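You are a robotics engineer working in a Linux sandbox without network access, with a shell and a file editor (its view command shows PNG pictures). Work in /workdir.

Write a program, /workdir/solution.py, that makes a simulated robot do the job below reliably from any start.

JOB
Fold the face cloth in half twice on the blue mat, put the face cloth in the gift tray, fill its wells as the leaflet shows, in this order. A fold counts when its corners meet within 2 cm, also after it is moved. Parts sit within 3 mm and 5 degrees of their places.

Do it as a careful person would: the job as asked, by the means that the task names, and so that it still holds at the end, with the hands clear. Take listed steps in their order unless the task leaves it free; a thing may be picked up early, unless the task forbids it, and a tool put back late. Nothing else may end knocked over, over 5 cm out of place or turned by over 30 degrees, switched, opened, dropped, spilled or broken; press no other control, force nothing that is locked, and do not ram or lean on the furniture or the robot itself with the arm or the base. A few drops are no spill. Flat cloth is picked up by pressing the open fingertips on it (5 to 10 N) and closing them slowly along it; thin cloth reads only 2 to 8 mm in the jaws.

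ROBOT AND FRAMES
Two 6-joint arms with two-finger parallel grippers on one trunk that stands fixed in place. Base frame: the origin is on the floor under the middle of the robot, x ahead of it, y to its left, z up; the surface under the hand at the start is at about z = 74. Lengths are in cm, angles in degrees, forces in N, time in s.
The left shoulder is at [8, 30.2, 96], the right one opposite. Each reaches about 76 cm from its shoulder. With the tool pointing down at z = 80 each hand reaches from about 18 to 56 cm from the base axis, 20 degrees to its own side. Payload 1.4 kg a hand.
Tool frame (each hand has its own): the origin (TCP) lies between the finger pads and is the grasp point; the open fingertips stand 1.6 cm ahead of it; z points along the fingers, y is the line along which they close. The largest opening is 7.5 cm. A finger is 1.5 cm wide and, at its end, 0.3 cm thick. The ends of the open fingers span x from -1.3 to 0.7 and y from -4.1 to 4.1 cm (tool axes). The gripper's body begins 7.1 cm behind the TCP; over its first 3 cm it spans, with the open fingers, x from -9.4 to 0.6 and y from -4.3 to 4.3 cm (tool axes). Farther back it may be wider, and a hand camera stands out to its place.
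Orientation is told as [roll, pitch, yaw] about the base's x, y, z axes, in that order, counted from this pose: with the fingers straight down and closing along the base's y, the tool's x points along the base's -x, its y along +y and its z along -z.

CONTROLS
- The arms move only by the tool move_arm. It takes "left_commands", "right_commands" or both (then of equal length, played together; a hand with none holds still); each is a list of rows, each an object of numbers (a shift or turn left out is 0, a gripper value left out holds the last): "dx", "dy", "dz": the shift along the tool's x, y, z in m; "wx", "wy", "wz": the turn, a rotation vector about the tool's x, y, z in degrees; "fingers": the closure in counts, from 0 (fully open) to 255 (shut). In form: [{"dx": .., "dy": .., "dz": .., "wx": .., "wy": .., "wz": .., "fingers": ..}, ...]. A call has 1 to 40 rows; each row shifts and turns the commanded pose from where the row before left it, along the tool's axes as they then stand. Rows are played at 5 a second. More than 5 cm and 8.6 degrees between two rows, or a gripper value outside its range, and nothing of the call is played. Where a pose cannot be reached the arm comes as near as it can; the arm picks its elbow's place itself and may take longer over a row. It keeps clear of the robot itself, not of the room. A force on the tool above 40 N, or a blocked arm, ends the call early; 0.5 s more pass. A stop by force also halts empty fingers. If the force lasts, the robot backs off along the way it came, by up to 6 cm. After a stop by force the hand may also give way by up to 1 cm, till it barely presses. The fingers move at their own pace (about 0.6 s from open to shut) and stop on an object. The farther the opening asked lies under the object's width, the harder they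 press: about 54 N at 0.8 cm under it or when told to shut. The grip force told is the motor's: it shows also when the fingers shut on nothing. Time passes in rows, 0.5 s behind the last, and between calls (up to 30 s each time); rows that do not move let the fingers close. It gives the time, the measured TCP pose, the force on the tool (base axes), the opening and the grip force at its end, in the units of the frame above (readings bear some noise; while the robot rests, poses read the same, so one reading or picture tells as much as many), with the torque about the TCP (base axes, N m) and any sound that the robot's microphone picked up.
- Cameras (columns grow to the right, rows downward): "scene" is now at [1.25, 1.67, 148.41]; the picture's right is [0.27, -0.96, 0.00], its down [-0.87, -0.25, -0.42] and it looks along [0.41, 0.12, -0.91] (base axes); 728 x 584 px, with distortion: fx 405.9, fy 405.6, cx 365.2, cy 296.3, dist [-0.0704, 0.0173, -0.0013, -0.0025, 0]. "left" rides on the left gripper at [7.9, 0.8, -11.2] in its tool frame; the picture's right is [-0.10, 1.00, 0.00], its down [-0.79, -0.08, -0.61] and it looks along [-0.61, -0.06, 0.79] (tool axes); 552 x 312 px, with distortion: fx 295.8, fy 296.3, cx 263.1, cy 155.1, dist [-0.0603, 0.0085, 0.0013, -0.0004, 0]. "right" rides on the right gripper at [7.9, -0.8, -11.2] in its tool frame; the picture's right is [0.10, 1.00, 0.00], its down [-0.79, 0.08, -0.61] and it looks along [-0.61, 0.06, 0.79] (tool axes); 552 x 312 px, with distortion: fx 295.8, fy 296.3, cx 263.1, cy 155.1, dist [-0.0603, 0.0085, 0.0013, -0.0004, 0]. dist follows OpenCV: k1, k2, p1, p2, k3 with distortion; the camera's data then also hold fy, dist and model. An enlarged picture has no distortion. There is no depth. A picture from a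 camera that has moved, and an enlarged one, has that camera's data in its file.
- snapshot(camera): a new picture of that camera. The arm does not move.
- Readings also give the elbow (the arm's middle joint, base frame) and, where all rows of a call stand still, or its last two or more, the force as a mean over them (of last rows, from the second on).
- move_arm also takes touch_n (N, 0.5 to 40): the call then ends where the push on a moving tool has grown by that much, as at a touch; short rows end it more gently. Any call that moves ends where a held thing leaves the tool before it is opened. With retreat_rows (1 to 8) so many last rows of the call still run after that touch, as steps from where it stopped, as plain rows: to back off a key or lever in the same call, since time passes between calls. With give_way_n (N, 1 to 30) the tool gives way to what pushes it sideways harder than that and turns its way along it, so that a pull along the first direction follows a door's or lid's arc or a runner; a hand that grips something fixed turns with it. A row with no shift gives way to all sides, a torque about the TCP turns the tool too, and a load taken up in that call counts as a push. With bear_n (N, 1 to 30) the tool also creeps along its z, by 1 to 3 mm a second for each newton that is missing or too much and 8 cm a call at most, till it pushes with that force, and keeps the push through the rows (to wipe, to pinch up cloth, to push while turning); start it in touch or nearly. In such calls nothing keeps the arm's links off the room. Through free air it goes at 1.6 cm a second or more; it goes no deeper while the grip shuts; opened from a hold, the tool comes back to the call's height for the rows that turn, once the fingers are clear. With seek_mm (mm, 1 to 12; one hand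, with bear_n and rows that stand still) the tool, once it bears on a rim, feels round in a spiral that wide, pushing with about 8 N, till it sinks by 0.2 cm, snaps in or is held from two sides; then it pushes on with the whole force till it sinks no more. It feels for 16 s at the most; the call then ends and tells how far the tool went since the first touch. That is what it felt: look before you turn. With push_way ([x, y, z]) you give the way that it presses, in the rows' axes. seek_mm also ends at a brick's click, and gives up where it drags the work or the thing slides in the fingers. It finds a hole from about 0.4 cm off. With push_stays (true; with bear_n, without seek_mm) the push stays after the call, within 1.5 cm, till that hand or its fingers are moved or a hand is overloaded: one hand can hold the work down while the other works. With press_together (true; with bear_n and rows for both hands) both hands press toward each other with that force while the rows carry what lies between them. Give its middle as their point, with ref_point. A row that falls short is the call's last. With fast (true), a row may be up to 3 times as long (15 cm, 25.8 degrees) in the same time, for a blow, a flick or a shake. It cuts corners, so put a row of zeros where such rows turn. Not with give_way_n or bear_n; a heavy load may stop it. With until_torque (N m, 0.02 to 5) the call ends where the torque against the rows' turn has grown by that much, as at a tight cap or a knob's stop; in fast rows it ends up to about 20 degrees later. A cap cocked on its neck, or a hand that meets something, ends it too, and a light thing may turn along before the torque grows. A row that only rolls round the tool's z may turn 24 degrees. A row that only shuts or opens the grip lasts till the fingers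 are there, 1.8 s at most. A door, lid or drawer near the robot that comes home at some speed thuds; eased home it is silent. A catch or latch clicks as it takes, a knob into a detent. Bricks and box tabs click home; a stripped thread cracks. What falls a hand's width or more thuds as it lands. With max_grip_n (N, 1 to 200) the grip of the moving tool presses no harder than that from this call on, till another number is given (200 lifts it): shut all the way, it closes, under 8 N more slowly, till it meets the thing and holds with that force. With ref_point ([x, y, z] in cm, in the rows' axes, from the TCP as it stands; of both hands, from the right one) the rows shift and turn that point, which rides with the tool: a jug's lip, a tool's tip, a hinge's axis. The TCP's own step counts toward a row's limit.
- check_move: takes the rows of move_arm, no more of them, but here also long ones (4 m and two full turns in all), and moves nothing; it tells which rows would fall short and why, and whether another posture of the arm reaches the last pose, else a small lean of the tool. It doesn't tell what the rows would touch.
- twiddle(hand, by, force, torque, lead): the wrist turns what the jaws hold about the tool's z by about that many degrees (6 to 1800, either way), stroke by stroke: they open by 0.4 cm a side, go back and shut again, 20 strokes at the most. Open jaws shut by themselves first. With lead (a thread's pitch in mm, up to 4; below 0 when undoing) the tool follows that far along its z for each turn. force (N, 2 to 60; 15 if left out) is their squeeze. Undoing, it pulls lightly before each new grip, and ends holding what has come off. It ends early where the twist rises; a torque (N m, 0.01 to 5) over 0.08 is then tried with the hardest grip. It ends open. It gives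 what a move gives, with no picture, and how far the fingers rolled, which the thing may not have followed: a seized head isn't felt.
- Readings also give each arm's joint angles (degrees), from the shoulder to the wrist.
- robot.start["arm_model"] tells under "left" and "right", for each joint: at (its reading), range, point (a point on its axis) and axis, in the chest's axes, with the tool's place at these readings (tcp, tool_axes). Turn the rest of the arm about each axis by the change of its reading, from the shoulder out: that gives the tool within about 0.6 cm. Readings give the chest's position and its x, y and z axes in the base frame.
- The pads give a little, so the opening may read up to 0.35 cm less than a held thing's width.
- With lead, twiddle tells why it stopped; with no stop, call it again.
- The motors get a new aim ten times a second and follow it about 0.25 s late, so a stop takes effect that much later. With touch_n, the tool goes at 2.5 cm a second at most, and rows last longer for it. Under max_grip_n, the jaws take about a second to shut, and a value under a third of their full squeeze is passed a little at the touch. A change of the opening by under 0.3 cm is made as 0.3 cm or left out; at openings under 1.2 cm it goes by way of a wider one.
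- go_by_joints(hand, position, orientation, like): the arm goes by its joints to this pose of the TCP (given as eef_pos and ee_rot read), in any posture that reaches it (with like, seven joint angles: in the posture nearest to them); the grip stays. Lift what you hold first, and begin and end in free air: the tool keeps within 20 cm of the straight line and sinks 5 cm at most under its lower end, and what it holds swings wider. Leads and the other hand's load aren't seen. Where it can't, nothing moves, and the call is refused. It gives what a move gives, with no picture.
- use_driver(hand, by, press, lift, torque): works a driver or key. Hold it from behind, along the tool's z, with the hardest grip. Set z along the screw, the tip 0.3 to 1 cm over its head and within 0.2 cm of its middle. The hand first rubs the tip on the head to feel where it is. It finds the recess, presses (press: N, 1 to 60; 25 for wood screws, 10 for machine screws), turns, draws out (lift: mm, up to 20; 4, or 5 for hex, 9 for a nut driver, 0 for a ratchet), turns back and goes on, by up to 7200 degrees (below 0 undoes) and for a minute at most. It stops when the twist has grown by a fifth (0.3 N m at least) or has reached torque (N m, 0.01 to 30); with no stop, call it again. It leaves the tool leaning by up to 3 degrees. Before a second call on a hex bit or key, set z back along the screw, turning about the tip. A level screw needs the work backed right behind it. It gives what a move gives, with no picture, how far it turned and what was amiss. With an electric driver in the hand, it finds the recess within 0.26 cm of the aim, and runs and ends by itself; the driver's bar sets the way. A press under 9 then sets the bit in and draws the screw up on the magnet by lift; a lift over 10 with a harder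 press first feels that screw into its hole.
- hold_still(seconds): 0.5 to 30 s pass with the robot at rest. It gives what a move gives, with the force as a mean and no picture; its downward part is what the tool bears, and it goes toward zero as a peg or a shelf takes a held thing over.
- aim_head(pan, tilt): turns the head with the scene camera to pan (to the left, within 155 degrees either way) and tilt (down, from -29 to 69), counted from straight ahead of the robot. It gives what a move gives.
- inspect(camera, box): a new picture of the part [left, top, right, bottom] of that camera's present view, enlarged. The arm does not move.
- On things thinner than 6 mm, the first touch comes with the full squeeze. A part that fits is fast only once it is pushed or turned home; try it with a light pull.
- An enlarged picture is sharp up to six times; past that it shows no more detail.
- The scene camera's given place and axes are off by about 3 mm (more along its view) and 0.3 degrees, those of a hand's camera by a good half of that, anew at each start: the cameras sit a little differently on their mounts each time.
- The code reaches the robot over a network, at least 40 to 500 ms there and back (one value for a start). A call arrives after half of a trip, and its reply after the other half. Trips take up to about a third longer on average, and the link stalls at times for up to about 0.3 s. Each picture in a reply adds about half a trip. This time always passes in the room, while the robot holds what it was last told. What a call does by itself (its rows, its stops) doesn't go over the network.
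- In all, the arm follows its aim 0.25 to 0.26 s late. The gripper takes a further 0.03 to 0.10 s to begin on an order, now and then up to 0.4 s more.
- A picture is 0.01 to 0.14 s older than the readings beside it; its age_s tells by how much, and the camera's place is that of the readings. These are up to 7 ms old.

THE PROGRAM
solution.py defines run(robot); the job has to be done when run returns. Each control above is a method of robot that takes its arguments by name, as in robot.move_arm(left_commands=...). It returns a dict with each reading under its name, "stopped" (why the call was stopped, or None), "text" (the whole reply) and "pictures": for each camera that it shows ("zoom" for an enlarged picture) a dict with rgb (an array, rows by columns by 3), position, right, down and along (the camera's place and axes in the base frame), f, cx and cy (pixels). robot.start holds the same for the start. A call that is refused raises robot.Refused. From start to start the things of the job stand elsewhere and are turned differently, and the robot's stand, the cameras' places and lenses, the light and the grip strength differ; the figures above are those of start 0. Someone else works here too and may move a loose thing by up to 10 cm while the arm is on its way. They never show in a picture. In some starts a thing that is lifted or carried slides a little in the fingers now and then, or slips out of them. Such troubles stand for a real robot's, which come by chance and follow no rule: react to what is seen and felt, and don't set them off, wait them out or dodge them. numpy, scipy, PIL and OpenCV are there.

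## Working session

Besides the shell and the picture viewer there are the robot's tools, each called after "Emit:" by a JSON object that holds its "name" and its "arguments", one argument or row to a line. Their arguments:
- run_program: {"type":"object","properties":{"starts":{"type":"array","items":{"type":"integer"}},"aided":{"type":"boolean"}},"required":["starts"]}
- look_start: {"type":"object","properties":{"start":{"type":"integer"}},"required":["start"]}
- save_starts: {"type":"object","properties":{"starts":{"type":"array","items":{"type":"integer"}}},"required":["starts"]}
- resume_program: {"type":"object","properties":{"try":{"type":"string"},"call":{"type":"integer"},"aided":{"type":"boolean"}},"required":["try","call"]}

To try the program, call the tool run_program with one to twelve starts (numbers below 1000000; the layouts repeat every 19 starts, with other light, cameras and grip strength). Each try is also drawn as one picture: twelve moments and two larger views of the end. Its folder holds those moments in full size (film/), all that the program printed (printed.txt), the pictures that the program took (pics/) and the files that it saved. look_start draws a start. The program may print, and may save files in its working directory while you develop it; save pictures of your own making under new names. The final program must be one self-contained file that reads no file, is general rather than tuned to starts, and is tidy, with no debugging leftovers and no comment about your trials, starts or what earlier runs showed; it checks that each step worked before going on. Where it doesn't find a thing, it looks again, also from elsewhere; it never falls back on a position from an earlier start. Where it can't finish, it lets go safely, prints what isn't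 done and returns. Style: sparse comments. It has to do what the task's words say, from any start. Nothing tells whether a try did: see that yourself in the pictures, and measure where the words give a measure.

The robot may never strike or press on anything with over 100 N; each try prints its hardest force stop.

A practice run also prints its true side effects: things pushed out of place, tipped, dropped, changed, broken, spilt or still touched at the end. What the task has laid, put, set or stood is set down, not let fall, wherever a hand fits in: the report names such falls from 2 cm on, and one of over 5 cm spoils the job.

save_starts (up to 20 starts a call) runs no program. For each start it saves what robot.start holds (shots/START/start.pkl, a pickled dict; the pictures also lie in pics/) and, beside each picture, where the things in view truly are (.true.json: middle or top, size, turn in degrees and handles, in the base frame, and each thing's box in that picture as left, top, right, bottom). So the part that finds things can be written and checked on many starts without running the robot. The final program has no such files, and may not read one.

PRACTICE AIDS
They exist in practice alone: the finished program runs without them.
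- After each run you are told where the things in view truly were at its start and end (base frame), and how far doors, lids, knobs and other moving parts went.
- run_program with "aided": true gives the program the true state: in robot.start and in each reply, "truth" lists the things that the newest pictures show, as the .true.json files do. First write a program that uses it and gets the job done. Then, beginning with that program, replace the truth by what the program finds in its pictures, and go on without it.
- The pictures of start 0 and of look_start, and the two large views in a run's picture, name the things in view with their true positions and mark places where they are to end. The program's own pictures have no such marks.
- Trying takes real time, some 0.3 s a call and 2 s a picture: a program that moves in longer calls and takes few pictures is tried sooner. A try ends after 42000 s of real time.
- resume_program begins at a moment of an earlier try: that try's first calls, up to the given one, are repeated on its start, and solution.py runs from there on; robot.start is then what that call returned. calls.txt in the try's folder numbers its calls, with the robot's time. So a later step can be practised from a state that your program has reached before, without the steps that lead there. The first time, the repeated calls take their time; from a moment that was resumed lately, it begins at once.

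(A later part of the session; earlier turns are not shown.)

```bash
cd /workdir && cat src/g_clothsee.py src/k_pack.py
```

```text
CLOTH_SIDE = 27.6
CLOTH_TOP = MAT_Z + 0.6


def cloth_and_mat(view, mat):
    """For each pixel, how likely it shows cloth, and the mat; in deep shade the two differ by hue alone."""
    shares = colour_shares(view, mat)
    rgb = cv2.GaussianBlur(view.rgb, (0, 0), 1.2) + 4.0
    warmth = np.log(rgb[..., 0] / rgb[..., 1] * mat[1] / mat[0])
    shade = rgb[..., 1] < 0.75 * exposed_like(view, mat)[1]
    cloth = shares['cream'] + shares['purple'] + shares['white'] + 0.5 * shares['wood']
    return np.maximum(cloth, shade & (warmth > 0.16)), np.maximum(shares['mat'], shade & (warmth < 0.07))


def warm_share(view, area):
    """For each pixel, from 0 to 1, whether its hue is that of the cloth or of the mat; that area shows both."""
    red, green, blue = np.moveaxis(cv2.GaussianBlur(view.rgb, (0, 0), 1.0) + 2.0, -1, 0)
    warmth = np.log(red * red / (green * blue))
    cold, warm = np.percentile(warmth[area] if area.any() else warmth, (12, 80))
    return np.clip(2 * (warmth - cold) / np.clip(warm - cold, 0.4, 0.8) - 0.5, 0, 1)


def cloth_mask(view, mat, area, on_wood):
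    """The largest patch of cloth within that area of the picture."""
    cloth = sum(map(colour_shares(view, mat).get, ('cream', 'purple', 'white'))) if on_wood else cloth_and_mat(view, mat)[0]
    mask = ndi.binary_opening((cloth > 0.4) & (area > 0)).astype(np.uint8)
    slit = cv2.getStructuringElement(cv2.MORPH_ELLIPSE, (1 + 2 * int(0.7 * view.f[0] / (view.pos[2] - MAT_Z)),) * 2)
    patches, count = ndi.label(cv2.morphologyEx(mask, cv2.MORPH_CLOSE, slit))
    if not count:
        return np.zeros_like(area)
    best = 1 + ndi.sum(cloth, patches, np.arange(1, count + 1)).argmax()
    return ndi.binary_fill_holes(patches == best).astype(np.uint8)


def outline_of(view, mask, levels=(CLOTH_TOP,), gap=0.2):
    """The outline, anticlockwise and evenly spaced, of a slab that fills the mask on each of these levels."""
    rows, cols = np.nonzero(mask[::4, ::4])
    if len(rows) < 20:
        return np.zeros((0, 2))
    seen = view.on_level(4 * np.c_[cols, rows], levels[0])[:, :2]
    cell, low = 0.08, seen.min(0) - 2
    x, y = np.meshgrid(*(np.arange(a, min(b, a + 60), cell) for a, b in zip(low, seen.max(0) + 2)))
    plan = np.min([sample(mask * 255, view.project(at(np.dstack([x, y]), z))) for z in levels], 0)
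    contours = cv2.findContours((plan > 127).astype(np.uint8), cv2.RETR_EXTERNAL, cv2.CHAIN_APPROX_NONE)[0]
    if not contours or max(map(len, contours)) < 60:
        return np.zeros((0, 2))
    points = ndi.gaussian_filter1d(low + cell * max(contours, key=len)[:, 0], 1, axis=0, mode='wrap')
    if cv2.contourArea(points.astype(np.float32), True) < 0:
        points = points[::-1]
    run = np.r_[0, np.cumsum(np.linalg.norm(np.diff(points, axis=0), axis=1))]
    return np.stack([np.interp(np.arange(0, run[-1], gap), run, c) for c in points.T], -1)


def edge_offsets(view, cloth, mat, ends, out, z, span=3.0):
    """How far out from the line between these ends the cloth meets the mat, at each end; None where too little shows."""
    runs, steps = np.linspace(0.03, 0.97, 48), np.arange(-span, span, 0.05)
    px = view.project(at(ends[0] + runs[:, None, None] * (ends[1] - ends[0]) + steps[:, None] * out[:2], z))
    inside, outside = (ndi.uniform_filter1d(sample(share.astype(np.float32), px), 12, axis=1) for share in (cloth, mat))
    score = np.minimum(inside[:, :-16], outside[:, 16:]) + 0.2 * (inside[:, :-16] - inside[:, 16:] - abs(inside[:, 8:-8] - 0.5))
    seen = score.max(1) > 0.65
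    runs, offsets = runs[seen], steps[8:-8][score.argmax(1)][seen]
    if len(runs) < 12 or np.ptp(runs) < 0.4:
        return None
    return least_squares(lambda x: x[0] + (x[1] - x[0]) * runs - offsets, [np.median(offsets)] * 2, loss='cauchy', f_scale=0.15).x


def fit_line(points):
    """A point on the best line, its direction (as the points run), and the points' scatter."""
    mean = points.mean(0)
    _, s, vt = np.linalg.svd(points - mean, full_matrices=False)
    return mean, vt[0] * np.sign(vt[0] @ (points[-1] - points[0])), s[1] / np.sqrt(len(points))


def crossing(one, other):
    return one[0] + one[1] * np.linalg.lstsq(np.c_[one[1], -other[1]], other[0] - one[0], rcond=None)[0][0]


class Corner:
    """A corner of an outline: its place, the headings of its two sides, and how far it is from a crisp right angle."""

    def __init__(self, outline, i, reach=17):
        ring = np.roll(outline, -i, 0)
        ahead, behind = fit_line(ring[2:reach]), fit_line(ring[-2:-reach:-1])
        self.p, self.run = crossing(ahead, behind), 0.2 * i
        self.ahead, self.behind = heading(ahead[1]), heading(behind[1])
        self.angle = (self.behind - self.ahead) % 360
        self.blunt = np.linalg.norm(ring[np.arange(-4, 5)] - self.p, axis=1).min()
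        self.flaw = abs(self.angle - 88) / 30 + self.blunt / 0.3 + (ahead[2] + behind[2]) / 0.15


def corners_of(outline):
    if len(outline) < 60:
        return []
    before, after = outline - np.roll(outline, 8, 0), np.roll(outline, -8, 0) - outline
    bend = np.degrees(np.arctan2(before[:, 0] * after[:, 1] - before[:, 1] * after[:, 0], (before * after).sum(1)))
    peaks = np.nonzero((bend > 45) & (bend == ndi.maximum_filter1d(bend, 13, mode='wrap')))[0]
    return sorted((Corner(outline, i) for i in peaks), key=lambda c: c.flaw)


def corner_pairs(outline):
    """The right and the left corner of each edge that faces away from the robot, the crispest first."""
    corners = [corner for corner in corners_of(outline) if corner.flaw < 2.2]
    pairs = [(a, b) for a, b in product(corners, corners)
             if a.flaw + b.flaw < 3.3 and 23 < (b.run - a.run) % (0.2 * len(outline)) < 33 and a.p[1] < b.p[1]]
    return sorted(pairs, key=lambda pair: pair[0].flaw + pair[1].flaw)[:3]


def quad_of(outline, ahead):
    """The near right, far right, far left and near left corners of a nearly square-cornered outline, or None."""
    if len(outline) < 100:
        return None
    ahead += wrap(cv2.minAreaRect(outline.astype(np.float32))[2] - ahead, 90)
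    sides = []
    for out in ahead + np.array([-90, 0, 90, 180]):
        depth, across = outline @ way(out)[:2], outline @ way(out + 90)[:2]
        middle = abs(across - (across.max() + across.min()) / 2) < 0.38 * np.ptp(across)
        side = middle & (depth > (depth.max() + depth.min()) / 2)
        if side.sum() < 10:
            return None
        sides.append(fit_line(outline[side]))
    if max(side[2] for side in sides) > 0.8:
        return None
    return np.array([crossing(sides[k - 1], sides[k]) for k in range(4)])


class Weave:
    """The mottled pattern near a corner of the cloth, by which that part is known again when it is turned over."""
    CELL, PATCH, REACH = 0.07, 30, 36
    START, SIZE = np.array([1.2, 5.5]), np.array([90, 75])

    def __init__(self, look, corner, axes):
        self.pattern = self.plan(look, corner, axes, MAT_Z + 0.5, self.REACH)

    def plan(self, look, corner, axes, z, margin):
        """The pattern seen from above, along these axes from the corner; strong edges count for little."""
        cells = np.stack(np.mgrid[-margin:self.SIZE[0] + margin, -margin:self.SIZE[1] + margin], -1)
        points = at(corner + (self.START + self.CELL * cells) @ axes, z)
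        view = look(points)
        shade = sample(cv2.GaussianBlur(np.log(view.rgb.mean(-1, np.float32) + 3), (0, 0), 1), view.project(points))
        grain = ndi.gaussian_filter(shade, 0.5) - ndi.gaussian_filter(shade, 2.5)
        strength = np.sqrt(ndi.gaussian_filter(grain ** 2, 3))
        usual = 1.3 * np.median(strength) + 1e-4
        return (grain * usual / np.maximum(strength, usual) ** 2).astype(np.float32)

    def offset(self, look, corner, axes, z):
        """Where the corner would lie if its part lay flat, along these axes from that place; None if the pattern is not clear."""
        seen, n = self.plan(look, corner, axes, z, 0), self.PATCH
        starts = grid(*(range(0, size - n + 1, n // 2) for size in self.SIZE)).astype(int)
        fits = [cv2.matchTemplate(self.pattern[i:i + n + 2 * self.REACH, j:j + n + 2 * self.REACH], seen[i:i + n, j:j + n], cv2.TM_CCORR)
                for i, j in starts]
        fits, spins = ndi.maximum_filter(np.maximum(fits, 0) ** 2, (1, 3, 3)), np.radians(np.arange(-9, 9.1, 1.5))
        levers, quarter = starts - starts.mean(0), np.array([[0, 1], [-1, 0]])
        totals = [ndi.gaussian_filter(sum(np.roll(fit, -shift, (0, 1)) for fit, shift in zip(fits, (spin * levers @ quarter).round().astype(int))), 1)
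                  for spin in spins]
        best, *peak = np.unravel_index(np.argmax(totals), np.shape(totals))
        total = totals[best] - np.median(totals[best])
        if total.max() > 2 * total.ravel()[dist(grid(*map(range, total.shape)), peak) > 9].max():
            return self.CELL * (self.REACH - np.array(peak)) + spins[best] * (self.START + self.CELL * self.SIZE / 2) @ quarter


PAD = np.array([-0.3, 0.0, 0.9])
YAWS = np.arange(0.0, 360.0, 15.0)


class Grip:
    """The fingers on a good that lies level with these axes; p and R are the good's pose in the tool's axes."""

    def __init__(self, good, axes, yaw, lean):
        self.good, self.yaw, self.lean = good, yaw, lean
        self.R = grip_axes(yaw, lean).T @ axes
        self.p = PAD - self.R[:, 2] * good.handle * (1 if turns_left(axes) < 2 else -1)
        self.width = good.extent(self.R[1])
        self.opening = min(self.width + 1.8, 7.5)
        self.cost = abs(lean - 10) / 100 + self.width / 20

    @property
    def points(self):
        return self.good.corners @ self.R.T + self.p

    def tool(self, p, R):
        """The tool's pose when the good has this one."""
        R = R @ self.R.T
        return p - R @ self.p, R

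    def leans(self):
        """The leans at which the good can be set down, each with its axes there at no yaw."""
        leans = [lean for lean in self.lean + np.array([0, -90, 90]) if abs(lean) < 65]
        return [(lean, self.good.levelled(grip_axes(0, lean) @ self.R)) for lean in leans]


def grips_on(good, axes):
    upright = abs(axes[2, 2]) > 0.9
    yaws = YAWS if good.round and upright else heading(axes[:, 0 if upright else 2]) + 90 * np.arange(4)
    leans = range(-45, 51, 5) if turns_left(axes) == 1 else range(-40, 41, 10)
    grips = [Grip(good, axes, yaw, lean) for yaw in yaws for lean in leans]
    return [grip for grip in grips if grip.width < 6.8 and (good.name != 'brush' or abs(grip.R[1, 2]) < 0.5 or not upright)]


class Planner:
    """Chooses a good's next move: into its well, or to a spot on the mat from which it gets nearer to that."""
    ENOUGH = 0.25

    def __init__(self, worker, good, failed=()):
        self.worker, self.room, self.good, self.failed, self.known = worker, worker.room, good, failed, {}
        spots = at(grid(np.arange(max(26, worker.mat_front + 6), 49, 3.0), np.arange(-12, 46, 3.0)), MAT_Z)
        gaps = self.room.gap(spots[:, None], but=[good.name], far=9.0)
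        costs = dist(spots[:, :2], (34, 8)) / 40 - gaps / 6
        chosen = np.argsort(costs)[:36]
        chosen = chosen[gaps[chosen] > min(5.5, gaps.max() - 0.5)]
        self.spots, self.costs = spots[chosen], (costs[chosen] - costs.min()) / 2

    def ease(self, hand, p, R, opening, back):
        return np.minimum(*(self.room.ease(hand, q, R, opening, [self.good.name]) for q in (p, p + back))).clip(max=1.0)

    def at_pick(self, hand, grips, found):
        p, R = map(np.array, zip(*(grip.tool(found.p, found.R) for grip in grips)))
        ease = np.zeros(len(grips))
        for opening in {grip.opening for grip in grips}:
            some = np.array([grip.opening == opening for grip in grips])
            ease[some] = self.ease(hand, p[some] + UP * 0.2, R[some], opening, -Packer.HOVER * R[some, :, 2])
        return ease - abs(R[:, 2, 1]) / 2

    def on_mat(self, hand, grip, lean, axes):
        """For each spot and yaw of the tool, how well the good is set down or picked up there."""
        height = self.good.extent(axes[2]) / 2 - (grip_axes(0, lean) @ grip.p)[2]
        key = hand, lean, round(height, 1)
            p, R = np.repeat(self.spots + UP * height, len(YAWS), 0), np.tile(grip_axes(YAWS, lean), (len(self.spots), 1, 1))
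            self.known[key] = self.ease(hand, p + UP * 0.2, R, 7.0, -Packer.HOVER * R[..., 2]).reshape(-1, len(YAWS))

    def at_well(self, hand, grip):
        """How well the good goes into its well in this grip, and its best axes there."""
        seat, axes = seated(self.good, self.worker.tray), grip.leans()[0][1]
        yaws = YAWS if self.good.round else heading(seat.R[:, 0]) - heading(axes[:, 0]) + np.array([0, 180])
        key = hand, grip.lean, grip.width, self.good.round or round(yaws[0]) % 360
            p, R = grip.tool(seat.p, turn(UP, yaws) @ axes)
            ease = np.minimum(self.ease(hand, p + UP * 0.7, R, grip.width + 0.8, 3.5 * UP) + 0.3, hand.margin(p, R) / 8)
            self.known[key] = ease.clip(max=1.0) + np.minimum(hand.margin(p, R), 40) / 400 - 0.1 - (grip.lean < -20)
        return self.known[key].max(), turn(UP, yaws[self.known[key].argmax()]) @ axes

    def onward(self, axes):
        """For each spot and each turn of the good there, how well its next step forward can be done."""
        key = tuple((axes[:, 2] if self.good.round else axes.ravel()).round().astype(int))
            best = np.full((len(self.spots), len(YAWS)), -1.0)
            for hand, grip in product(self.worker.hands, grips_on(self.good, axes)):
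                goals = [self.on_mat(hand, grip, *down).max() for down in grip.leans() if turns_left(down[1]) < turns_left(axes)]
                goal = self.at_well(hand, grip)[0] if turns_left(axes) == 0 else max(goals, default=0)
                if goal > 0:
                    here = np.roll(self.on_mat(hand, grip, grip.lean, axes), -round(grip.yaw / 15), 1)
                    best = np.maximum(best, np.minimum(here, goal) - grip.cost / 2)
            self.known[key] = best

    def moves(self, hand, grip, pick, direct):
        """Where the good can go in this grip: value, fit, hand, grip, place and axes; no place means its well."""
        turns = turns_left(grip.leans()[0][1])
        if direct and turns == 0:
            ease, axes = self.at_well(hand, grip)
            fit = min(pick, ease)
            yield fit + 0.1 * (pick + ease) + 3 * (fit > 2 * self.ENOUGH) - grip.cost, fit, hand, grip, None, axes
        for lean, axes in grip.leans():
            if turns_left(axes) <= turns:
                fit = np.minimum(pick, self.on_mat(hand, grip, lean, axes))
                value = fit + np.minimum(self.onward(axes), 0.8) - self.costs[:, None] - abs(wrap(YAWS - grip.yaw)) / 900 - grip.cost - 1
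                value += (fit > self.ENOUGH) * (turns - turns_left(axes)) * 1.5
                i, j = np.unravel_index(value.argmax(), value.shape)
                yield value[i, j], fit[i, j], hand, grip, self.spots[i] + UP * self.good.extent(axes[2]) / 2, turn(UP, YAWS[j]) @ axes

    def choose(self, moves):
        def worth(move):
            value, _, hand, grip = move[:4]
            return value - 0.5 * sum(hand is h and grip.width == g.width and abs(grip.lean - g.lean) <= 10 for h, g in self.failed)
        moves = [move for move in moves if move[1] > 0.05]
        if not moves:
            raise Mishap('the %s is out of reach' % self.good.name)
        self.best = max(moves, key=worth)
        return self.best[2:]

    def plan(self, found):
        level = self.good.levelled(found.R)
        grips, flat = grips_on(self.good, level), tilt_of(found.R @ level.T) < 6
        return self.choose(move for hand in self.worker.hands for grip, pick in zip(grips, self.at_pick(hand, grips, found))
                           if pick > 0 for move in self.moves(hand, grip, pick, flat))


class Packer:
    """Takes the goods to their wells."""
    HOVER = 6.0
    ASIDE = {'left': (15, 30, 88.5), 'right': (-25, 30, 88.5)}
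    DEPTH = Tray.FOAM - Tray.FLOOR
    # Where a good is tried, in mm ahead and aside; the hand's camera is least sure along its view.
    FEELERS = ((1, 0), (-1.5, 0), (3.5, 0), (1, 2), (1, -2), (-1.5, 2), (-1.5, -2), (3.5, 2), (3.5, -2), (-4, 0), (6, 0), (0, 0), (2, 0))

    def __init__(self, worker):
        self.worker, self.room, self.failed = worker, worker.room, []

    def fit_from(self, hand, view, found, spread, blurs):
        """The good's pose in a picture of the hand's camera; the spread is told up, across and along the view."""
        w, ray = self.worker, unit(found.p - view.pos)
        sight, across = Sight(view, w.mat, found.p, w.fingers_in(view, hand), faint=0.1), unit(np.cross(ray, hand.R[:, 0]))
        return free_fit(sight, found, np.c_[np.cross(across, ray), across, ray], np.array(spread), blurs + FINE)

    def pick(self, hand, grip, found):
        w = self.worker
        p, R = grip.tool(found.p, found.R)
        w.jaws([hand], grip.opening)
        w.travel(hand, p - R[:, 2] * self.HOVER, R)
        seen = found
        for back, spread, blurs, enough in ((3.5, 0.65, COARSE, 0.48), (1.8, 0.25, (), 0.38)):
            view, before = w.snap(hand), seen
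            seen = self.fit_from(hand, view, before, [spread] * 3 + [1.5] * 3, blurs)
            self.note('pick', hand, view, seen, before)
            if seen.score < enough or dist(seen.p, before.p) > 4.5 * spread:
                raise Mishap('the %s is not where it was' % found.good.name)
            p = grip.tool(seen.p, found.R)[0]
            w.go(hand, p - R[:, 2] * back, R, step=2)
            w.settle([hand], 0.15, 1)
        w.go(hand, p, step=1)
        w.settle([hand], 0.15, 2)
        w.jaws([hand], 0, max_grip_n=30 if found.good.round else 48)
        if abs(hand.opening + 0.1 - grip.width) > 0.5:
            raise Mishap('the fingers did not close on the %s' % found.good.name)
        grip.p = grip.p + hand.R.T @ (p - hand.p) * [1, 0, 1]
        hand.load = grip
        w.lose(found.good, p)

    def note(self, *a):
        pass

    def feel(self, hand, view):
        """Finds how the good sits in the fingers; it may have slid down in them."""
        grip = hand.load
        starts = [Found(grip.good, hand.p + hand.R @ grip.p - UP * slide, hand.R @ grip.R) for slide in (0, 0.9, 1.8)]
        fits = [self.fit_from(hand, view, start, (0.2, 0.08, 0.15, 0.2, 0.4, 0.3), ()) for start in starts]
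        seen = max(fits, key=lambda fit: fit.score + 0.12 * (fit is fits[0]))
        self.note('feel', hand, view, seen, starts[0])
        grip.p, grip.R = hand.R.T @ (seen.p - hand.p), hand.R.T @ seen.R
        return seen

    def bear(self, hand, force, rows, **options):
        self.worker.stay(hand, rows, bear_n=force, push_way=(hand.R.T @ -UP).tolist(), **options)

    def release(self, hand, spare):
        w, width = self.worker, hand.load.width
        w.jaws([hand], min(width + spare, 7.5))
        hand.load = None
        hand.resync()
        w.go(hand, hand.p - unit(hand.R[:, 2] - UP) * self.HOVER, step=2)

    def set_down(self, hand, p, R):
        w, grip = self.worker, hand.load
        w.travel(hand, *grip.tool(p + UP * 1.5, R))
        self.feel(hand, w.snap(hand))
        w.go(hand, *grip.tool(p + UP * 0.4, R), step=1)
        w.settle([hand], 0.2, 1)
        self.bear(hand, 4, 6)
        found = Found(grip.good, at(hand.p + hand.R @ grip.p, p[2]), R)
        self.release(hand, 1.8)
        w.place(found)

    def sight_well(self, hand, R):
        """Brings the good over its well; gives the tool's pose with the good seated, as the hand's camera sees both."""
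        w, grip = self.worker, hand.load
        seat, drift = seated(grip.good, w.tray).p, np.zeros(6)
        w.travel(hand, *grip.tool(seat + UP * (self.DEPTH + 2.8), R))
        for prior, height in (((0.6, 0.4), 1.4), ((0.25, 0.15), 0.6)):
            view = w.snap(hand)
            held = self.feel(hand, view)
            hidden = cover(view.shifted(drift), w.others(grip.good) + w.cloth_solid(w.tray), 4)
            hidden |= w.fingers_in(view, hand) | cover(view, [held.solid()], 2)
            placed = place_camera(view.shifted(drift), w.tray, hidden, prior)
            if placed is None:
                raise Mishap('the tray is not where it was')
            drift = drift + placed[0]
            back = from_rotvec(-drift[:3])
            goal = Found(grip.good, view.pos + back @ (seat - view.pos - drift[3:]), back @ R)
            self.note('well', hand, view, goal, held)
            p, axes = grip.tool(goal.p, goal.R)
            self.lower(hand, p + UP * (self.DEPTH + height), axes)
        return p, axes

    def lower(self, hand, p, R):
        """The joints' friction acts alike only on the way down, so each correction comes from above."""
        hand.resync()
        self.worker.move({hand: [(p + UP * 0.7, R), (p, R)]}, step=0.5)
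        if dist(hand.p, p) > 1.5:
            raise Mishap('the well is out of reach')

    def try_well(self, hand, p, R, rim):
        """Lets the good down at this pose of the tool; gives how far above that it comes to rest."""
        for _ in range(4):
            if dist(hand.p[:2], p[:2]) < 0.08 and hand.p[2] > p[2] + rim + 0.2:
                break
            self.lower(hand, p + UP * (rim + 0.6), R)
        self.bear(hand, 5, 8)
        return hand.p[2] - p[2]

    def insert(self, hand, R):
        """Feels round the well till the good sinks in; the fingertips may then stand on the foam."""
        p, R = self.sight_well(hand, R)
        shortfall = MAT_Z + Tray.FOAM - (finger_points(hand.opening) @ R.T + p)[:, 2].min()
        if shortfall > 0.5:
            raise Mishap('the %s is held too low' % hand.load.good.name)
        sunk, heights = 0.45 + np.clip(shortfall + 0.1, 0, 0.3), [self.DEPTH]
        for shift in at(self.FEELERS, 0) / 10 @ turn(UP, heading(-R[:, 0])).T:
            rim = np.median(heights)
            heights.append(self.try_well(hand, p + shift, R, rim))
            if heights[-1] < max(sunk, rim - 0.85):
                return self.release(hand, 0.8)
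        raise Mishap('the %s did not go into its well' % hand.load.good.name)

    def check_seated(self, good):
        """Looks whether the good stands in its well; if not, it counts as loose again."""
        w, seat = self.worker, seated(good, self.worker.tray)
        nearer = [solid for solid in w.others(good) if dist(solid.mean(0), w.view.pos) < dist(seat.p, w.view.pos)]
        sight = w.sight(w.zoom(w.view, seat.solid(), 12), seat.p, nearer + w.cloth_solid(w.tray), MAT_Z + Tray.FOAM)
        inside, over = (free_fit(sight, one, seat.R, np.array([0.1, 0.1, 0.03, 0.5, 0.5, 1.5]), FINE) for one in (seat, seat.flipped()))
        amiss = free_fit(sight, seat, seat.R, np.array([0.5, 0.5, 0.5, 8, 8, 8]), COARSE + FINE)
        self.note('seat', None, sight.view, inside, amiss)
        self.note('seat', None, sight.view, over, amiss)
        w.packed = [other for other in w.packed if other is not good]
        upside_down = over.score > inside.score - 0.05 and dist(over.p, seat.p) < min(0.3, dist(inside.p, seat.p) - 0.12)
        upside_down = upside_down or sight.reads_upside_down(inside)
        if upside_down or inside.score < max(0.95, amiss.score - 0.27) or dist(inside.p, seat.p) > 0.42:
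            w.lose(good, seat.p)
            if upside_down or amiss.score > 0.9:
                w.place(over if upside_down else amiss)
            raise Mishap('the %s does not sit in its well' % good.name)
        w.packed.append(good)
        w.place(seat)

    def onward(self, hand, direct):
        planner = Planner(self.worker, hand.load.good)
        return planner.choose(planner.moves(hand, hand.load, 1.0, direct))[2:]

    def deliver(self, hand, p, R):
        w, grip = self.worker, hand.load
        if p is not None:
            self.set_down(hand, p, R)
            return w.park(hand)
        self.failed.append((hand, grip))
        self.insert(hand, R)
        w.park(hand)
        w.find_tray()
        self.check_seated(grip.good)

    def step(self, good):
        """Makes the good's next move. One that did not go in is set down for a new grip, unless the tray was moved."""
        w = self.worker
        for hand in w.hands:
            if hand.load:
                return self.deliver(hand, *self.onward(hand, w.tray_moved()))
        w.survey()
        if good.name not in w.found:
            raise Mishap('the %s is not to be seen' % good.name)
        found = w.close_look(w.found[good.name])
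        if dist(found.p, seated(good, w.tray).p) < 0.4 and tilt_of(found.R) < 8:
            return w.packed.append(good)
        try:
            hand, grip, p, R = Planner(w, good, self.failed).plan(found)
            self.failed.append((hand, grip))
            self.pick(hand, grip, found)
            self.failed.pop()
        except Mishap:
            w.doubt(found)
            raise
        self.deliver(hand, p, R)

    def back_off(self):
        """Gets the hands out of the way after a mishap; a good that is still held goes aside, out of the tray's sight line."""
        w = self.worker
        for hand in w.hands:
            hand.resync()
            if hand.load and hand.opening > hand.load.width - 0.6:
                w.go(hand, hand.p + UP * 3)
                w.travel(hand, *hand.kin.pose(np.r_[self.ASIDE[hand.name], hand.kin.polar(hand.p, hand.R)[3:]]))
            elif not w.parked(hand):
                if hand.load:
                    w.lose(hand.load.good, hand.p)
                hand.load = None
                w.jaws([hand], min(7.5, hand.opening + 1.5), may_stop=True)
                w.go(hand, hand.p - unit(hand.R[:, 2] - UP) * self.HOVER, step=2, may_stop=True)
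                w.park(hand)

    def pack(self, good):
        self.failed = []
        persist(lambda: self.step(good), self.back_off, lambda: good in self.worker.packed, 14)

    def fill_wells(self):
        """Packs the goods in order, and looks at them all once more at the end."""
        w = self.worker
        for _ in range(3):
            for good in w.goods:
                if good not in w.packed:
                    self.pack(good)
            for good in w.goods[:-1]:
                with suppress(Mishap):
                    self.check_seated(good)
            if len(w.packed) == len(w.goods):
                return
        raise Mishap('the goods do not stay in their wells')

    def put_away(self):
        """Sets a good that is still held down on the mat."""
        for hand in self.worker.hands:
            if hand.load:
                self.set_down(hand, *self.onward(hand, False))
```

```bash
cd /workdir && grep -n "reach\|PRINT" data/r048_481/log.txt | cut -c1-260 | head -12; grep -c "" runs/048_start481/calls.txt; grep -n -i "reach" runs/048_start481/calls.txt | cut -c1-400 | head; cat exp/full.py; cat exp/cloth.py | head -60
```

```text
107: 198/1172 TEXT time: 197.9 | left_eef_pos: [32.3, -3.24, 79.75] | left_ee_rot: [21.0, -0.9, -1.7] | left_force: [-3.2, 5.7, -0.2] | left_ft_torque: [-0.19, -0.18, -0.02] | left_opening: 0.88 | left_gripper_force: 39.2 | left_joint angles: [52.4, 68.9, 0.0,
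108: 198/1172 PRINT Trying again, as left hand out of reach, approached as far as the arm can.
113: 202/1210 TEXT time: 201.6 | left_eef_pos: [32.38, -3.28, 79.66] | left_ee_rot: [20.9, -1.1, -1.7] | left_force: [1.3, -0.8, 0.1] | left_ft_torque: [-0.02, -0.07, 0.0] | left_opening: 4.01 | left_gripper_force: 0.0 | left_joint angles: [52.4, 68.9, 0.0, 41
118: 209/1266 PRINT Trying again, as the folded cloth does not lie square.
123: 209/1284 PRINT Trying again, as the folded cloth does not lie square.
128: 209/1302 PRINT Trying again, as the folded cloth does not lie square.
133: 209/1320 PRINT Trying again, as the folded cloth does not lie square.
138: 209/1335 PRINT Trying again, as the folded cloth does not lie square.
143: 209/1351 PRINT Trying again, as the folded cloth does not lie square.
148: 209/1367 PRINT Trying again, as the folded cloth does not lie square.
153: 209/1381 PRINT Trying again, as the folded cloth does not lie square.
186: 209/1397 PRINT Mishap('the folded cloth does not lie square')
152

traced(Folder, 'pinch', 'plan_drag', 'laid_corners', 'quad', 'corner_leads', 'unmoved', 'plan_spread', 'back_off')
traced(Worker, 'tray_moved')
traced(Packer, 'try_well', 'back_off')
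_fw = fit_wooden


def fit_wooden(view, thing, reaches, hidden=None):
    out = _fw(view, thing, reaches, hidden)
    if reaches[0] == 10:
        log('    wood', type(thing).__name__, thing.pose, '%.2f' % out)
    return out


def dump(w, f):
    pickle.dump({'%.1f' % STATE['time']: ([h.fault.tolist() for h in w.hands], f.ahead, f.side)}, open('state.pkl', 'ab'))


def after(cls, name, then):
    def wrapper(self, *a, _f=getattr(cls, name), **k):
        STATE['good'] = a[0].name if name == 'pack' else STATE.get('good')
        out = _f(self, *a, **k)
        then(self, *a)
        return out
    setattr(cls, name, wrapper)


def cloth_step(name):
    def then(f):
        f.worker.snap()
        dump(f.worker, f)
        if 'face cloth' in STATE['truth']:
            log('==', name, cloth(), f.side, rel(f.ahead))
    after(Folder, name, then)


for _n in ('fold_once', 'fold_twice', 'to_tray'):
    cloth_step(_n)
after(Packer, 'pack', lambda k, g: log('==', g.name, true_good(g.name)))
after(Worker, 'get_ready', lambda w: (log('== ready', *[(len(h.looks), h.fault[:6]) for h in w.hands], *['%s %.2f' % (n, f.score) for n, f in w.found.items()]), STATE.update(cloth=1)))
_sighted = Folder.sighted


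def sighted(self, hold):
    out = _sighted(self, hold)
    log('    sighted', hold.hand.name, 'none' if out is hold else '%.2f' % ((out.edge - hold.edge) @ -way(hold.inward)), hold.edge, '%.0f' % hold.inward, 'lean', hold.lean)
    return out


Folder.sighted = sighted
_onto = Folder.onto_end


def onto_end(self, hold, corner):
    out = _onto(self, hold, corner)
    log('    onto_end %.2f' % ((out.edge - hold.edge) @ way(hold.inward)))
    return out


Folder.onto_end = onto_end
traced(Folder, 'put_back')
_bear = Packer.bear


def bear(self, hand, force, rows, **k):
    g = hand.load.good
    if force == 5 and NAMES[g.name] in STATE['truth']:
        t, tr = STATE['truth'][NAMES[g.name]], STATE['truth']['gift tray']
        off = np.array(t['centre']) - tr['centre'] - turn(UP, tr['yaw'] + 90) @ at(TRUE_WELL[g.name], 0)
        log('    AIM', g.name, hand.name, 'lean', hand.load.lean, 'w', hand.load.width, (10 * off @ turn(UP, heading(-hand.R[:, 0]))).round()[:2])
    return _bear(self, hand, force, rows, **k)


Packer.bear = bear
_run = run


def run(robot):
    log('layout', layout(robot))
    try:
        _run(robot)
    except Exception as e:
        log(traceback.format_exc())
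        print(repr(e))
    robot.aim_head(pan=0, tilt=58)
    t = STATE['truth'].get('gift tray')
    if t:
        w = Body(robot)
        w.zoom(w.snap(), np.array(t['centre']) + grid((-17, 17), (-17, 17), [0]))
        log('== end', *[n + ' ' + true_good(n).split('WELL')[-1] for n in NAMES], _cloth(), rel(0))
_offset = Weave.offset


def weave_offset(self, look, corner, axes, z):
    out = _offset(self, look, corner, axes, z)
    log('## weave', 'none' if out is None else '%.2f %.2f' % tuple(out), cloth())
    return out


Weave.offset = weave_offset
_smooth = Folder.smooth_out


def smooth_out(self, hold):
    log('## over', hold.hand.name, hold.flip, hold.lean, 'held %.2f' % hold.hand.opening, '%.0f' % hold.inward)
    return _smooth(self, hold)


Folder.smooth_out = smooth_out


def _run(robot):
    w = Worker(robot)
    f = Folder(w)
    w.get_ready()
    f.fold_and_pack()
```

```bash
cd /workdir && cat exp/log.py exp/glog.py; cat src/b_kin.py src/h_room.py
```

```text
import pickle, time, traceback
np.set_printoptions(precision=1, suppress=True, linewidth=200)
TRAYS = {0: [43.5, -9.1], 1: [34.8, -13.6], 2: [33.3, 1.6], 3: [38.1, -16.0], 4: [35.0, -18.1], 5: [38.8, -7.8], 6: [37.2, -21.2], 7: [36.2, -16.1], 8: [38.7, -21.5], 9: [35.4, -2.5], 10: [47.1, -3.0], 11: [32.5, -17.3], 12: [42.7, 0.9], 13: [35.2, -19.8], 14: [35.6, -18.7], 15: [36.8, -6.4], 16: [33.3, -14.8], 17: [33.2, -5.3], 18: [35.6, -12.1]}
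ARM_MODEL = {'left': {'at': [-7.2, 15.17, 0.0, 92.04, 72.65, 90.25, -7.48], 'range': [[-148.0, 173.0], [-88.0, 118.0], [0.0, 0.0], [2.0, 175.0], [-88.0, 88.0], [2.0, 178.0], [-118.0, 118.0]], 'point': [[6.0, 30.0, -4.09], [7.98, 30.25, 0.0], [7.98, 30.25, 0.0], [14.84, 31.11, 25.48], [39.82, 34.27, 23.96], [43.76, 34.77, 16.57], [39.85, 34.29, 13.03]], 'axis': [[0.0, 0.0, -1.0], [-0.1253, 0.9921, 0.0], [0.0, 0.0, 0.0], [-0.1253, 0.9921, 0.0], [-0.1253, 0.9921, 0.0], [0.9921, 0.1253, 0.0025], [-0.0019, -0.0046, 1.0]], 'slides': [False, False, False, False, False, False, False], 'tcp': [35.47, 34.37, -0.08], 'tool_axes': [[-1.0, 0.0049, -0.0019], [0.0049, 1.0, 0.0046], [0.0019, 0.0046, -1.0]]}, 'right': {'at': [49.86, 28.6, 0.0, 73.27, 77.72, 89.64, 49.62], 'range': [[-148.0, 173.0], [-88.0, 118.0], [0.0, 0.0], [2.0, 175.0], [-88.0, 88.0], [2.0, 178.0], [-118.0, 118.0]], 'point': [[6.0, -30.0, -4.09], [7.29, -28.47, 0.0], [7.29, -28.47, 0.0], [15.43, -18.81, 23.18], [31.68, 0.46, 24.01], [34.27, 3.52, 16.64], [31.72, 0.54, 13.08]], 'axis': [[0.0, 0.0, 1.0], [-0.7645, 0.6446, 0.0], [0.0, 0.0, 0.0], [-0.7645, 0.6446, 0.0], [-0.7645, 0.6446, 0.0], [-0.6446, -0.7645, -0.0072], [-0.0001, 0.0096, -1.0]], 'slides': [False, False, False, False, False, False, False], 'tcp': [27.32, 0.64, -0.01], 'tool_axes': [[-1.0, -0.0042, 0.0001], [-0.0042, 0.9999, 0.0096], [-0.0001, 0.0096, -1.0]]}}
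T0, STATE, LOG = time.time(), {'time': 0, 'truth': {}}, []


def log(*a):
    with open('log.txt', 'a') as f:
        print('%4.0f/%4.0f' % (STATE['time'], time.time() - T0), *a, file=f)


def remember(reply):
    STATE['time'], STATE['reply'] = reply.get('time', STATE['time']), reply
    for t in reply.get('truth', []):
        if 'centre' in t:
            STATE['truth'][t['name']] = dict(t, time=STATE['time'])


def cloth():
    t = STATE['truth'].get('face cloth')
    return '' if not t else str(t['own_corners']).replace(', ', ',') + ' o%.2f t%.1f' % (t['lies_open'], t['top_z']) + ' (old)' * (t['time'] < STATE['time'] - 1)


def mismatch():
    t = STATE['truth'].get('face cloth')
    if not t:
        return ''
    c = np.array(t['own_corners'])[:, :2]
    return ' '.join('%d%d:%.1f' % (i, j, dist(c[i], c[j])) for i, j in ((0, 3), (1, 2), (0, 1), (2, 3), (0, 2), (1, 3)) if dist(c[i], c[j]) < 12)


_note, _play = Body.note, Body.play


def note(self, reply):
    remember(reply)
    return _note(self, reply)


def play(self, rows, may_stop=False, **options):
    try:
        return _play(self, rows, may_stop, **options)
    finally:
        r = STATE['reply']
        log('  ', '%dr' % max(map(len, rows.values())), *(k for k in options if k != 'push_way'), r['stopped'] or '',
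            *('%s%s e%s Fz%.0f o%.2f' % (h.name[0], h.p, (10 * (h.p - h.aim[0])).round().astype(int), r[h.name + '_force'][2], h.opening) for h in rows),
            cloth() if STATE.get('cloth') else '')
        if r['stopped'] or any('out of reach' in k for k in r):
            log('TEXT', r['text'].replace('\n', ' | ')[:900])


Body.note, Body.play = note, play


def traced(cls, *names):
    for name in names:
        def wrapper(self, *a, _f=getattr(cls, name), _n=name, **k):
            log('>', _n)
            out = _f(self, *a, **k)
            if out is not None:
                log('<', _n, str(out).replace('\n', '')[:200])
            return out
        setattr(cls, name, wrapper)


def layout(robot):
    remember(robot.start)
    robot.start.setdefault('arm_model', ARM_MODEL)
    t = STATE['truth'].get('gift tray')
    return min(TRAYS, key=lambda n: dist(TRAYS[n], t['centre'][:2])) if t else -1


def rel(ahead):
    c = np.array(STATE['truth']['face cloth']['own_corners'])[:, :2]
    M = np.array([way(ahead), way(ahead + 90)])[:, :2]
    pairs = [(i, j) for i in range(4) for j in range(i) if dist(c[i], c[j]) < 12]
    return ' '.join('%d-%d(%.1f %.1f)' % (i, j, *(M @ (c[i] - c[j]))) for i, j in pairs if i + j != 2 and i + j != 4) + ' max %.1f' % max([dist(c[i], c[j]) for i, j in pairs] or [99])

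NAMES = dict(tin='balm tin', fizzer='bath fizzer', bottle='bath oil bottle', brush='nail brush', soap='lilac soap')
TRUE_WELL = {k: v.mean(0) for k, v in Tray.WELLS.items()}


def true_good(name):
    t, tr = STATE['truth'].get(NAMES[name]), STATE['truth'].get('gift tray')
    if not t:
        return ''
    c = np.array(t['centre'], float)
    loc = (c - tr['centre']) @ turn(UP, tr['yaw'] + 90)
    off = loc[:2] - TRUE_WELL[name]
    return '%s t%s y%s' % (c, t['tilt'], t['yaw']) + (' WELL%s' % (10 * off).round().astype(int)) * int(abs(off).max() < 3) + ' (old)' * (t['time'] < STATE['time'] - 1)


def note_good(self, what, hand, view, seen, before):
    if what == 'seat':
        seat = seated(seen.good, self.worker.tray)
        log('    seat', seen.good.name, 'in %.2f (%.1f) free %.2f d%s t%.0f' % (seen.score, 10 * dist(seen.p, seat.p), before.score, (10 * (before.p - seat.p)).round().astype(int), tilt_of(before.R)), true_good(seen.good.name))
        hand = self.worker.left
    else:
        log('   ', what, 'd%s r%s s%.2f' % ((10 * (seen.p - before.p) @ (hand.R if what == 'feel' else np.eye(3))).round().astype(int),
            (to_rotvec(seen.R @ before.R.T) @ hand.R).round().astype(int), seen.score), true_good(seen.good.name))
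    im, g = view.rgb.copy(), seen.good
    eye = (view.pos - seen.p) @ seen.R
    a, b = (((eye - g.points) * n).sum(-1) > 0 for n in (g.one, g.other))
    for q in view.project(g.points[np.where(g.smooth, a ^ b, a | b)] @ seen.R.T + seen.p):
        cv2.circle(im, tuple(np.round(q * 8).astype(int)), 8, (255, 0, 0), -1, cv2.LINE_AA, 3)
    STATE['n'] = STATE.get('n', 0) + 1
    if what != 'well':
        cv2.imwrite('g%03d_%s_%s.png' % (STATE['n'], what, g.name), im[..., ::-1])
        pickle.dump(dict(view=view.__dict__, p=hand.p, R=hand.R, o=hand.opening, mat=self.worker.mat, name=g.name, before=(before.p, before.R),
                         seen=(seen.p, seen.R), truth=STATE['truth'], tray=self.worker.tray.pose), open('g%03d_%s.pkl' % (STATE['n'], what), 'wb'))


Packer.note = note_good
_plan = Planner.plan


def plan(self, found):
    STATE['good'] = found.good.name
    out = _plan(self, found)
    log('PLAN', found.good.name, found.p, 'tilt %.0f s%.2f' % (tilt_of(found.R), found.score), true_good(found.good.name), '->', out[0].name, 'yaw %.0f lean %d w%.1f fit %.1f' % (out[1].yaw, out[1].lean, out[1].width, self.best[1]), out[2])
    return out


Planner.plan = plan
_print = print


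def print(*a, **k):
    if not k:
        log('PRINT', *a)
    _print(*a, **k)

_cloth = cloth
cloth = lambda: true_good(STATE['good']) if STATE.get('good') else _cloth()
_pc = place_camera


def place_camera(*a):
    out = _pc(*a)
    log('    tray', out and 'x%s sd%s' % (out[0], (10 * np.sqrt(np.diag(out[1]))).round(1)))
    return out


class Kinematics:
    """Closed-form joint angles of one arm, with the link sizes taken from the robot's arm model."""

    def __init__(self, model, chest):
        pts = np.array(model['point'], float) + chest
        axes = np.array(model['axis'], float)
        q = np.array(model['at'], float)
        tcp = np.array(model['tcp'], float) + chest
        tool = np.array(model['tool_axes'], float).T
        self.limits = np.array(model['range'], float)[[0, 1, 3, 4, 5, 6]]
        self.sign = np.sign(axes[0][2])
        self.base = at(pts[0], pts[1][2])
        self.offset = dist(pts[1], self.base)
        self.upper, self.fore = dist(pts[1], pts[3]), dist(pts[3], pts[4])
        fore = pts[4] - pts[3]
        self.crook = q[1] + q[3] - np.degrees(np.arctan2(fore @ way(self.sign * q[0]), fore[2]))
        wrist = pts[5] + axes[5] * ((pts[6] - pts[5]) @ axes[5])
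        self.link = dist(wrist, pts[4])
        self.wrist = tool.T @ (wrist - tcp)

    def chain(self, p, R):
        """Each joint's angle, point and axis, for one pose of the tool or many."""
        def ray(angle):
            return out * np.sin(angle)[..., None] + UP * np.cos(angle)[..., None]
        wrist, z = p + R @ self.wrist, R[..., 2]
        az = heading(wrist - self.base)
        out, side = way(az), way(az + 90)
        pitch = np.arctan2(dot(z, out), z[..., 2]) % (2 * np.pi)
        shoulder, knuckle = self.base + self.offset * out, wrist - self.link * ray(pitch)
        span = knuckle - shoulder
        bend = np.arccos(np.clip((dot(span, span) - self.upper ** 2 - self.fore ** 2) / (2 * self.upper * self.fore), -1, 1))
        lift = np.arctan2(dot(span, out), span[..., 2]) - np.arctan2(np.sin(bend), self.upper / self.fore + np.cos(bend))
        across = unit(side - z * dot(side, z)[..., None])
        roll = np.arctan2(dot(np.cross(across, R[..., 1]), z), dot(across, R[..., 1]))
        angles = np.degrees(np.stack([self.sign * np.radians(az), lift, bend, pitch - lift - bend,
                                      -self.sign * np.arcsin(np.clip(dot(z, side), -1, 1)), self.sign * roll], -1))
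        points = [self.base, shoulder, shoulder + self.upper * ray(lift), knuckle, wrist, wrist]
        return angles + [0, 0, self.crook, -self.crook, 90, 0], points, [UP, side, side, side, np.cross(across, z), z]

    def margin(self, p, R):
        """How far, in degrees, the nearest joint is from its end; below zero when out of reach."""
        q, points, _ = self.chain(p, R)
        room = np.minimum(q - self.limits[:, 0], self.limits[:, 1] - q).min(-1)
        return np.minimum(room, 6.0 * (self.upper + self.fore - 0.6 - dist(points[1], points[3])))

    def within_reach(self, p, R):
        """The nearest pose that leaves the joints a little room."""
        x = np.zeros(6)
        for _ in range(6):
            tries = x + 0.05 * np.eye(7)[:, 1:]
            room = self.margin(p + tries[:, :3], from_rotvec(4 * tries[:, 3:]) @ R)
            if room[0] > 1.5:
                break
            slope = (room[1:] - room[0]) / 0.05
            x += slope * (1.6 - room[0]) / (slope @ slope + 1)
        return p + x[:3], from_rotvec(4 * x[3:]) @ R

    def polar(self, p, R):
        az = heading(p - self.base)
        z = turn(UP, -az) @ R[:, 2]
        swing = unit(np.cross(-UP, z)) * np.degrees(np.arccos(np.clip(-z[2], -1, 1)))
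        twist = heading(from_rotvec(-swing) @ turn(UP, -az) @ -R[:, 0])
        return np.array([az, dist(p[:2], self.base[:2]), p[2], twist, *swing[:2]])

    def pose(self, polar):
        az, r, z, twist = np.moveaxis(np.asarray(polar, float)[..., :4], -1, 0)
        swing = from_rotvec(at(np.asarray(polar)[..., 4:], 0))
        return at(self.base + way(az) * r[..., None], z), turn(UP, az) @ swing @ turn(UP, twist) @ DOWN_POSE

    def arc(self, start, goal, count, bulge=0.0):
        """Poses on a swing round the arm's base, on which no joint passes its end; it may bulge outward."""
        polar = np.linspace(self.polar(*start), self.polar(*goal), count + 1)
        polar[:, 1] += bulge * np.sin(np.linspace(0, np.pi, count + 1)).clip(max=0.8) / 0.8
        return self.pose(polar[1:])


def grip_axes(yaw, lean=0.0, tip=0.0):
    """Fingers down, turned by yaw; lean swings them along the pads, tip across them."""
    return turn(UP, yaw) @ turn([0, -1, 0], lean) @ turn([1, 0, 0], tip) @ DOWN_POSE


def tipped(yaw, lean, toward, tip):
    """As grip_axes, with the fingers swung by tip toward that heading."""
    return turn(way(toward - 90), tip) @ grip_axes(yaw, lean)


FINGERTIP = np.array([-0.1, 0.0, 1.6])
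STAND = at(rectangle((20, 42), (-3.5, 0)), 89.5)
CAMERA = np.array([7.9, 0.0, -11.2])
# Along a finger: z, the least and the greatest x, and the thickness.
FINGER = np.array([[-7.2, -9.0, 0.7, 2.6], [-4.3, -7.0, 0.7, 2.6], [-1.2, -2.6, 0.5, 0.8], [1.65, -0.6, 0.35, 0.35]])


def finger_solids(opening):
    """The two fingers and the gripper's body in tool axes, each as the corners of a convex solid."""
    finger = np.vstack([grid((low, high), (opening / 2, opening / 2 + thick), [z]) for z, low, high, thick in FINGER])
    return [finger, finger * [1, -1, 1], grid((-9.4, 0.8), (-4.4, 4.4), (-6.3, -8.0))]


def finger_points(opening):
    levels = np.array([1.65, 0.8, 0, -1.2, -2.3, -3.3, -4.3, -5.7, -7.2])
    slices = zip(levels, *(np.interp(levels, FINGER[:, 0], FINGER[:, k]) for k in (1, 2, 3)))
    finger = np.vstack([grid(np.linspace(low, high, 2 + int((high - low) / 1.6)), (opening / 2, opening / 2 + thick), [z])
                        for z, low, high, thick in slices])
    return np.vstack([finger, finger * [1, -1, 1]])


def hand_balls():
    """The rest of the hand as rows of x, y, z and radius."""
    body = grid(np.linspace(-8.2, -0.6, 5), np.linspace(-3.1, 3.1, 4), [-8.3], [1.6])
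    return np.vstack([body, [[-4.4, 0, -12.5, 5.0], [-4.4, 0, -16.6, 4.5], [4.0, 0, -12.5, 2.0], [8.0, 0, -11.8, 2.4]]])


def outline_round(points):
    flat = np.asarray(points, np.float32)[:, :2].copy()
    return cv2.approxPolyDP(cv2.convexHull(flat), 0.08, True)[:, 0].astype(float)


class Room:
    """What stands on and round the table, as upright prisms."""
    BALLS = hand_balls()

    def __init__(self):
        self.prisms = {}
        self.put('stand', [STAND])

    def put(self, name, solids):
        self.prisms[name] = [(outline_round(solid), solid[:, 2].max()) for solid in solids]

    def gap(self, points, radii=0.0, but=(), far=4.0):
        """How far, up to far, each set of points or balls is from the nearest thing."""
        gaps, radii = np.full(points.shape[:-1], far), np.broadcast_to(radii, points.shape[:-1])
        for name, prisms in self.prisms.items():
            for outline, top in prisms if name not in but else ():
                reach = (radii + far)[..., None]
                near = ((points < at(outline.max(0), top) + reach) & (points > at(outline.min(0), 0) - reach)).all(-1)
                apart = np.maximum(outside_by(outline, points[near]), points[near][:, 2] - top) - radii[near]
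                gaps[near] = np.minimum(gaps[near], apart)
        return gaps.min(-1)

    def clearance(self, hand, p, R, opening, but=(), load=None):
        """The gap between the arm, with the tool at each of these poses, and the things."""
        def placed(points):
            return points @ R.swapaxes(-1, -2) + p[..., None, :]
        _, _, elbow, knuckle, _, _ = hand.kin.chain(p, R)[1]
        arm = np.stack([knuckle, 0.75 * knuckle + 0.25 * elbow, 0.5 * (knuckle + elbow)], -2)
        balls = np.concatenate([placed(self.BALLS[:, :3]), arm], -2)
        radii = np.r_[self.BALLS[:, 3], 5.0, 4.5, 4.5]
        fingers = finger_points(opening)
        gaps = [self.gap(balls, radii, but) - 0.4, self.gap(placed(fingers), 0.0, but),
                (balls[..., 2] - radii).min(-1) - MAT_Z - 0.4, placed(fingers[fingers[:, 2] < -3])[..., 2].min(-1) - MAT_Z]
        return np.min(gaps + ([] if load is None else [self.gap(placed(load), 0.0, but), placed(load)[..., 2].min(-1) - MAT_Z]), 0)

    def ease(self, hand, p, R, opening, but=(), load=None):
        """The lesser of that gap and the room left in the joints, at six degrees to the cm."""
        ease = np.atleast_1d(hand.margin(p, R) / 6)
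        p, R, fit = p.reshape(-1, 3), R.reshape(-1, 3, 3), ease.reshape(-1)
        reached = np.nonzero(fit > 0)[0]
        for some in np.array_split(reached, 1 + len(reached) // 500) if len(reached) else ():
            fit[some] = np.minimum(fit[some], self.clearance(hand, p[some], R[some], opening, but, load))
        return fit.reshape(ease.shape)
```

```bash
cd /workdir && sed -n 92,108p data/r048_481/log.txt | cut -c1-900
```

```text
 178/ 916    10r max_grip_n bear_n  l[32.3 19.3 75.9] e[0 0 0] Fz13 o1.05 [[28.8,18.5,76.9],[27.8,-4.3,74.5],[28.2,-5.5,76.0],[29.2,17.5,77.5]] o0.47 t77.5
 179/ 928    1r  l[32.3 19.2 77. ] e[ 1 -1 -4] Fz-2 o0.99 [[28.4,19.7,77.1],[27.8,-4.3,74.5],[28.2,-5.5,76.0],[28.1,19.2,77.7]] o0.48 t77.7
 179/ 928 < pinch 1.05
 180/ 941    4r  l[32.2 15.2 79.6] e[-1 -3 -3] Fz-2 o0.99 [[28.3,16.7,79.7],[27.8,-4.3,74.5],[28.2,-5.5,76.0],[28.0,16.1,80.2]] o0.43 t80.2
 183/ 967    11r  l[32.4  0.5 82.1] e[ 2 -4  1] Fz0 o0.92 [[28.2,0.0,81.7],[27.8,-4.3,74.5],[28.2,-5.5,76.0],[28.0,-0.9,82.1]] o0.27 t82.4
 183/ 969     onto_end 0.09
 185/ 982    4r  l[32.4 -2.3 79.5] e[ 3 -2  1] Fz-1 o0.92 [[28.2,-2.2,79.4],[27.8,-4.3,74.5],[28.1,-5.5,75.9],[28.0,-3.5,79.3]] o0.27 t80.9
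 186/ 992    1r  l[32.  -1.9 79.4] e[-1  1 -1] Fz-1 o0.92 [[27.9,-1.9,79.2],[27.8,-4.3,74.5],[28.1,-5.5,75.9],[27.8,-3.4,79.0]] o0.27 t80.7
 187/1004    1r  l[32.1 -2.1 79.4] e[ 0 -1 -1] Fz-2 o0.92 [[27.9,-1.9,79.3],[27.8,-4.3,74.5],[28.1,-5.5,75.9],[27.8,-3.4,79.1]] o0.27 t80.8
 187/1008 ## weave -1.27 1.84 [[27.9,-1.8,79.4],[27.8,-4.3,74.5],[28.1,-5.5,75.9],[27.8,-3.4,79.1]] o0.27 t80.8
 192/1073    16r  l[33.1 -4.4 79.1] e[  6 -10  -3] Fz1 o0.92 [[28.9,-4.6,79.0],[27.8,-4.4,74.5],[28.0,-5.5,75.8],[28.8,-6.0,78.8]] o0.25 t81.1
 193/1088    1r  l[32.3 -3.2 79.1] e[-2  2 -3] Fz-1 o0.92 [[28.2,-4.0,78.8],[27.8,-4.4,74.5],[27.9,-5.5,75.7],[28.5,-5.8,78.4]] o0.25 t80.7
 194/1104    1r  l[32.4 -3.3 79.2] e[-1  1 -2] Fz-1 o0.92 [[28.2,-4.0,78.9],[27.8,-4.4,74.5],[27.9,-5.5,75.7],[28.5,-5.7,78.6]] o0.25 t80.7
 194/1108 ## weave -0.49 -0.14 [[28.2,-4.0,78.9],[27.8,-4.4,74.5],[27.9,-5.5,75.7],[28.5,-5.7,78.6]] o0.25 t80.7
 198/1172    17r  l[32.6 -2.3 80. ] e[0 0 0] Fz-0 o0.88 [[28.4,-2.1,80.1],[27.8,-4.4,74.5],[28.0,-5.5,75.8],[28.4,-3.6,79.9]] o0.27 t81.5
 198/1172 TEXT time: 197.9 | left_eef_pos: [32.3, -3.24, 79.75] | left_ee_rot: [21.0, -0.9, -1.7] | left_force: [-3.2, 5.7, -0.2] | left_ft_torque: [-0.19, -0.18, -0.02] | left_opening: 0.88 | left_gripper_force: 39.2 | left_joint angles: [52.4, 68.9, 0.0, 41.8, 85.3, 103.8, 52.8] | left_elbow: [22.29, 8.89, 105.49] | left hand out of reach, approached as far as the arm can: row 16 (row 16: joint 4 at its end (1 is at the shoulder); short by 0.8 cm and 0.0 degrees) | right_eef_pos: [26.01, -43.75, 98.07] | right_ee_rot: [1.1, -1.2, -33.7] | right_force: [-0.5, -0.1, 0.0] | right_ft_torque: [-0.03, -0.03, 0.0] | right_opening: 3.03 | right_gripper_force: 0.0 | right_joint angles: [-35.0, 2.1, 0.0, 102.1, 74.7, 88.9, -1.3] | right_elbow: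 [8.4, -31.69, 122.38] | left joints allow a turn about the tool's z of: [0.0, -60.0] | chest position: [-0.03, 0.01, 96.01] | chest axes: [[1.0, 0.0, 0.0]
 198/1172 PRINT Trying again, as left hand out of reach, approached as far as the arm can.
```

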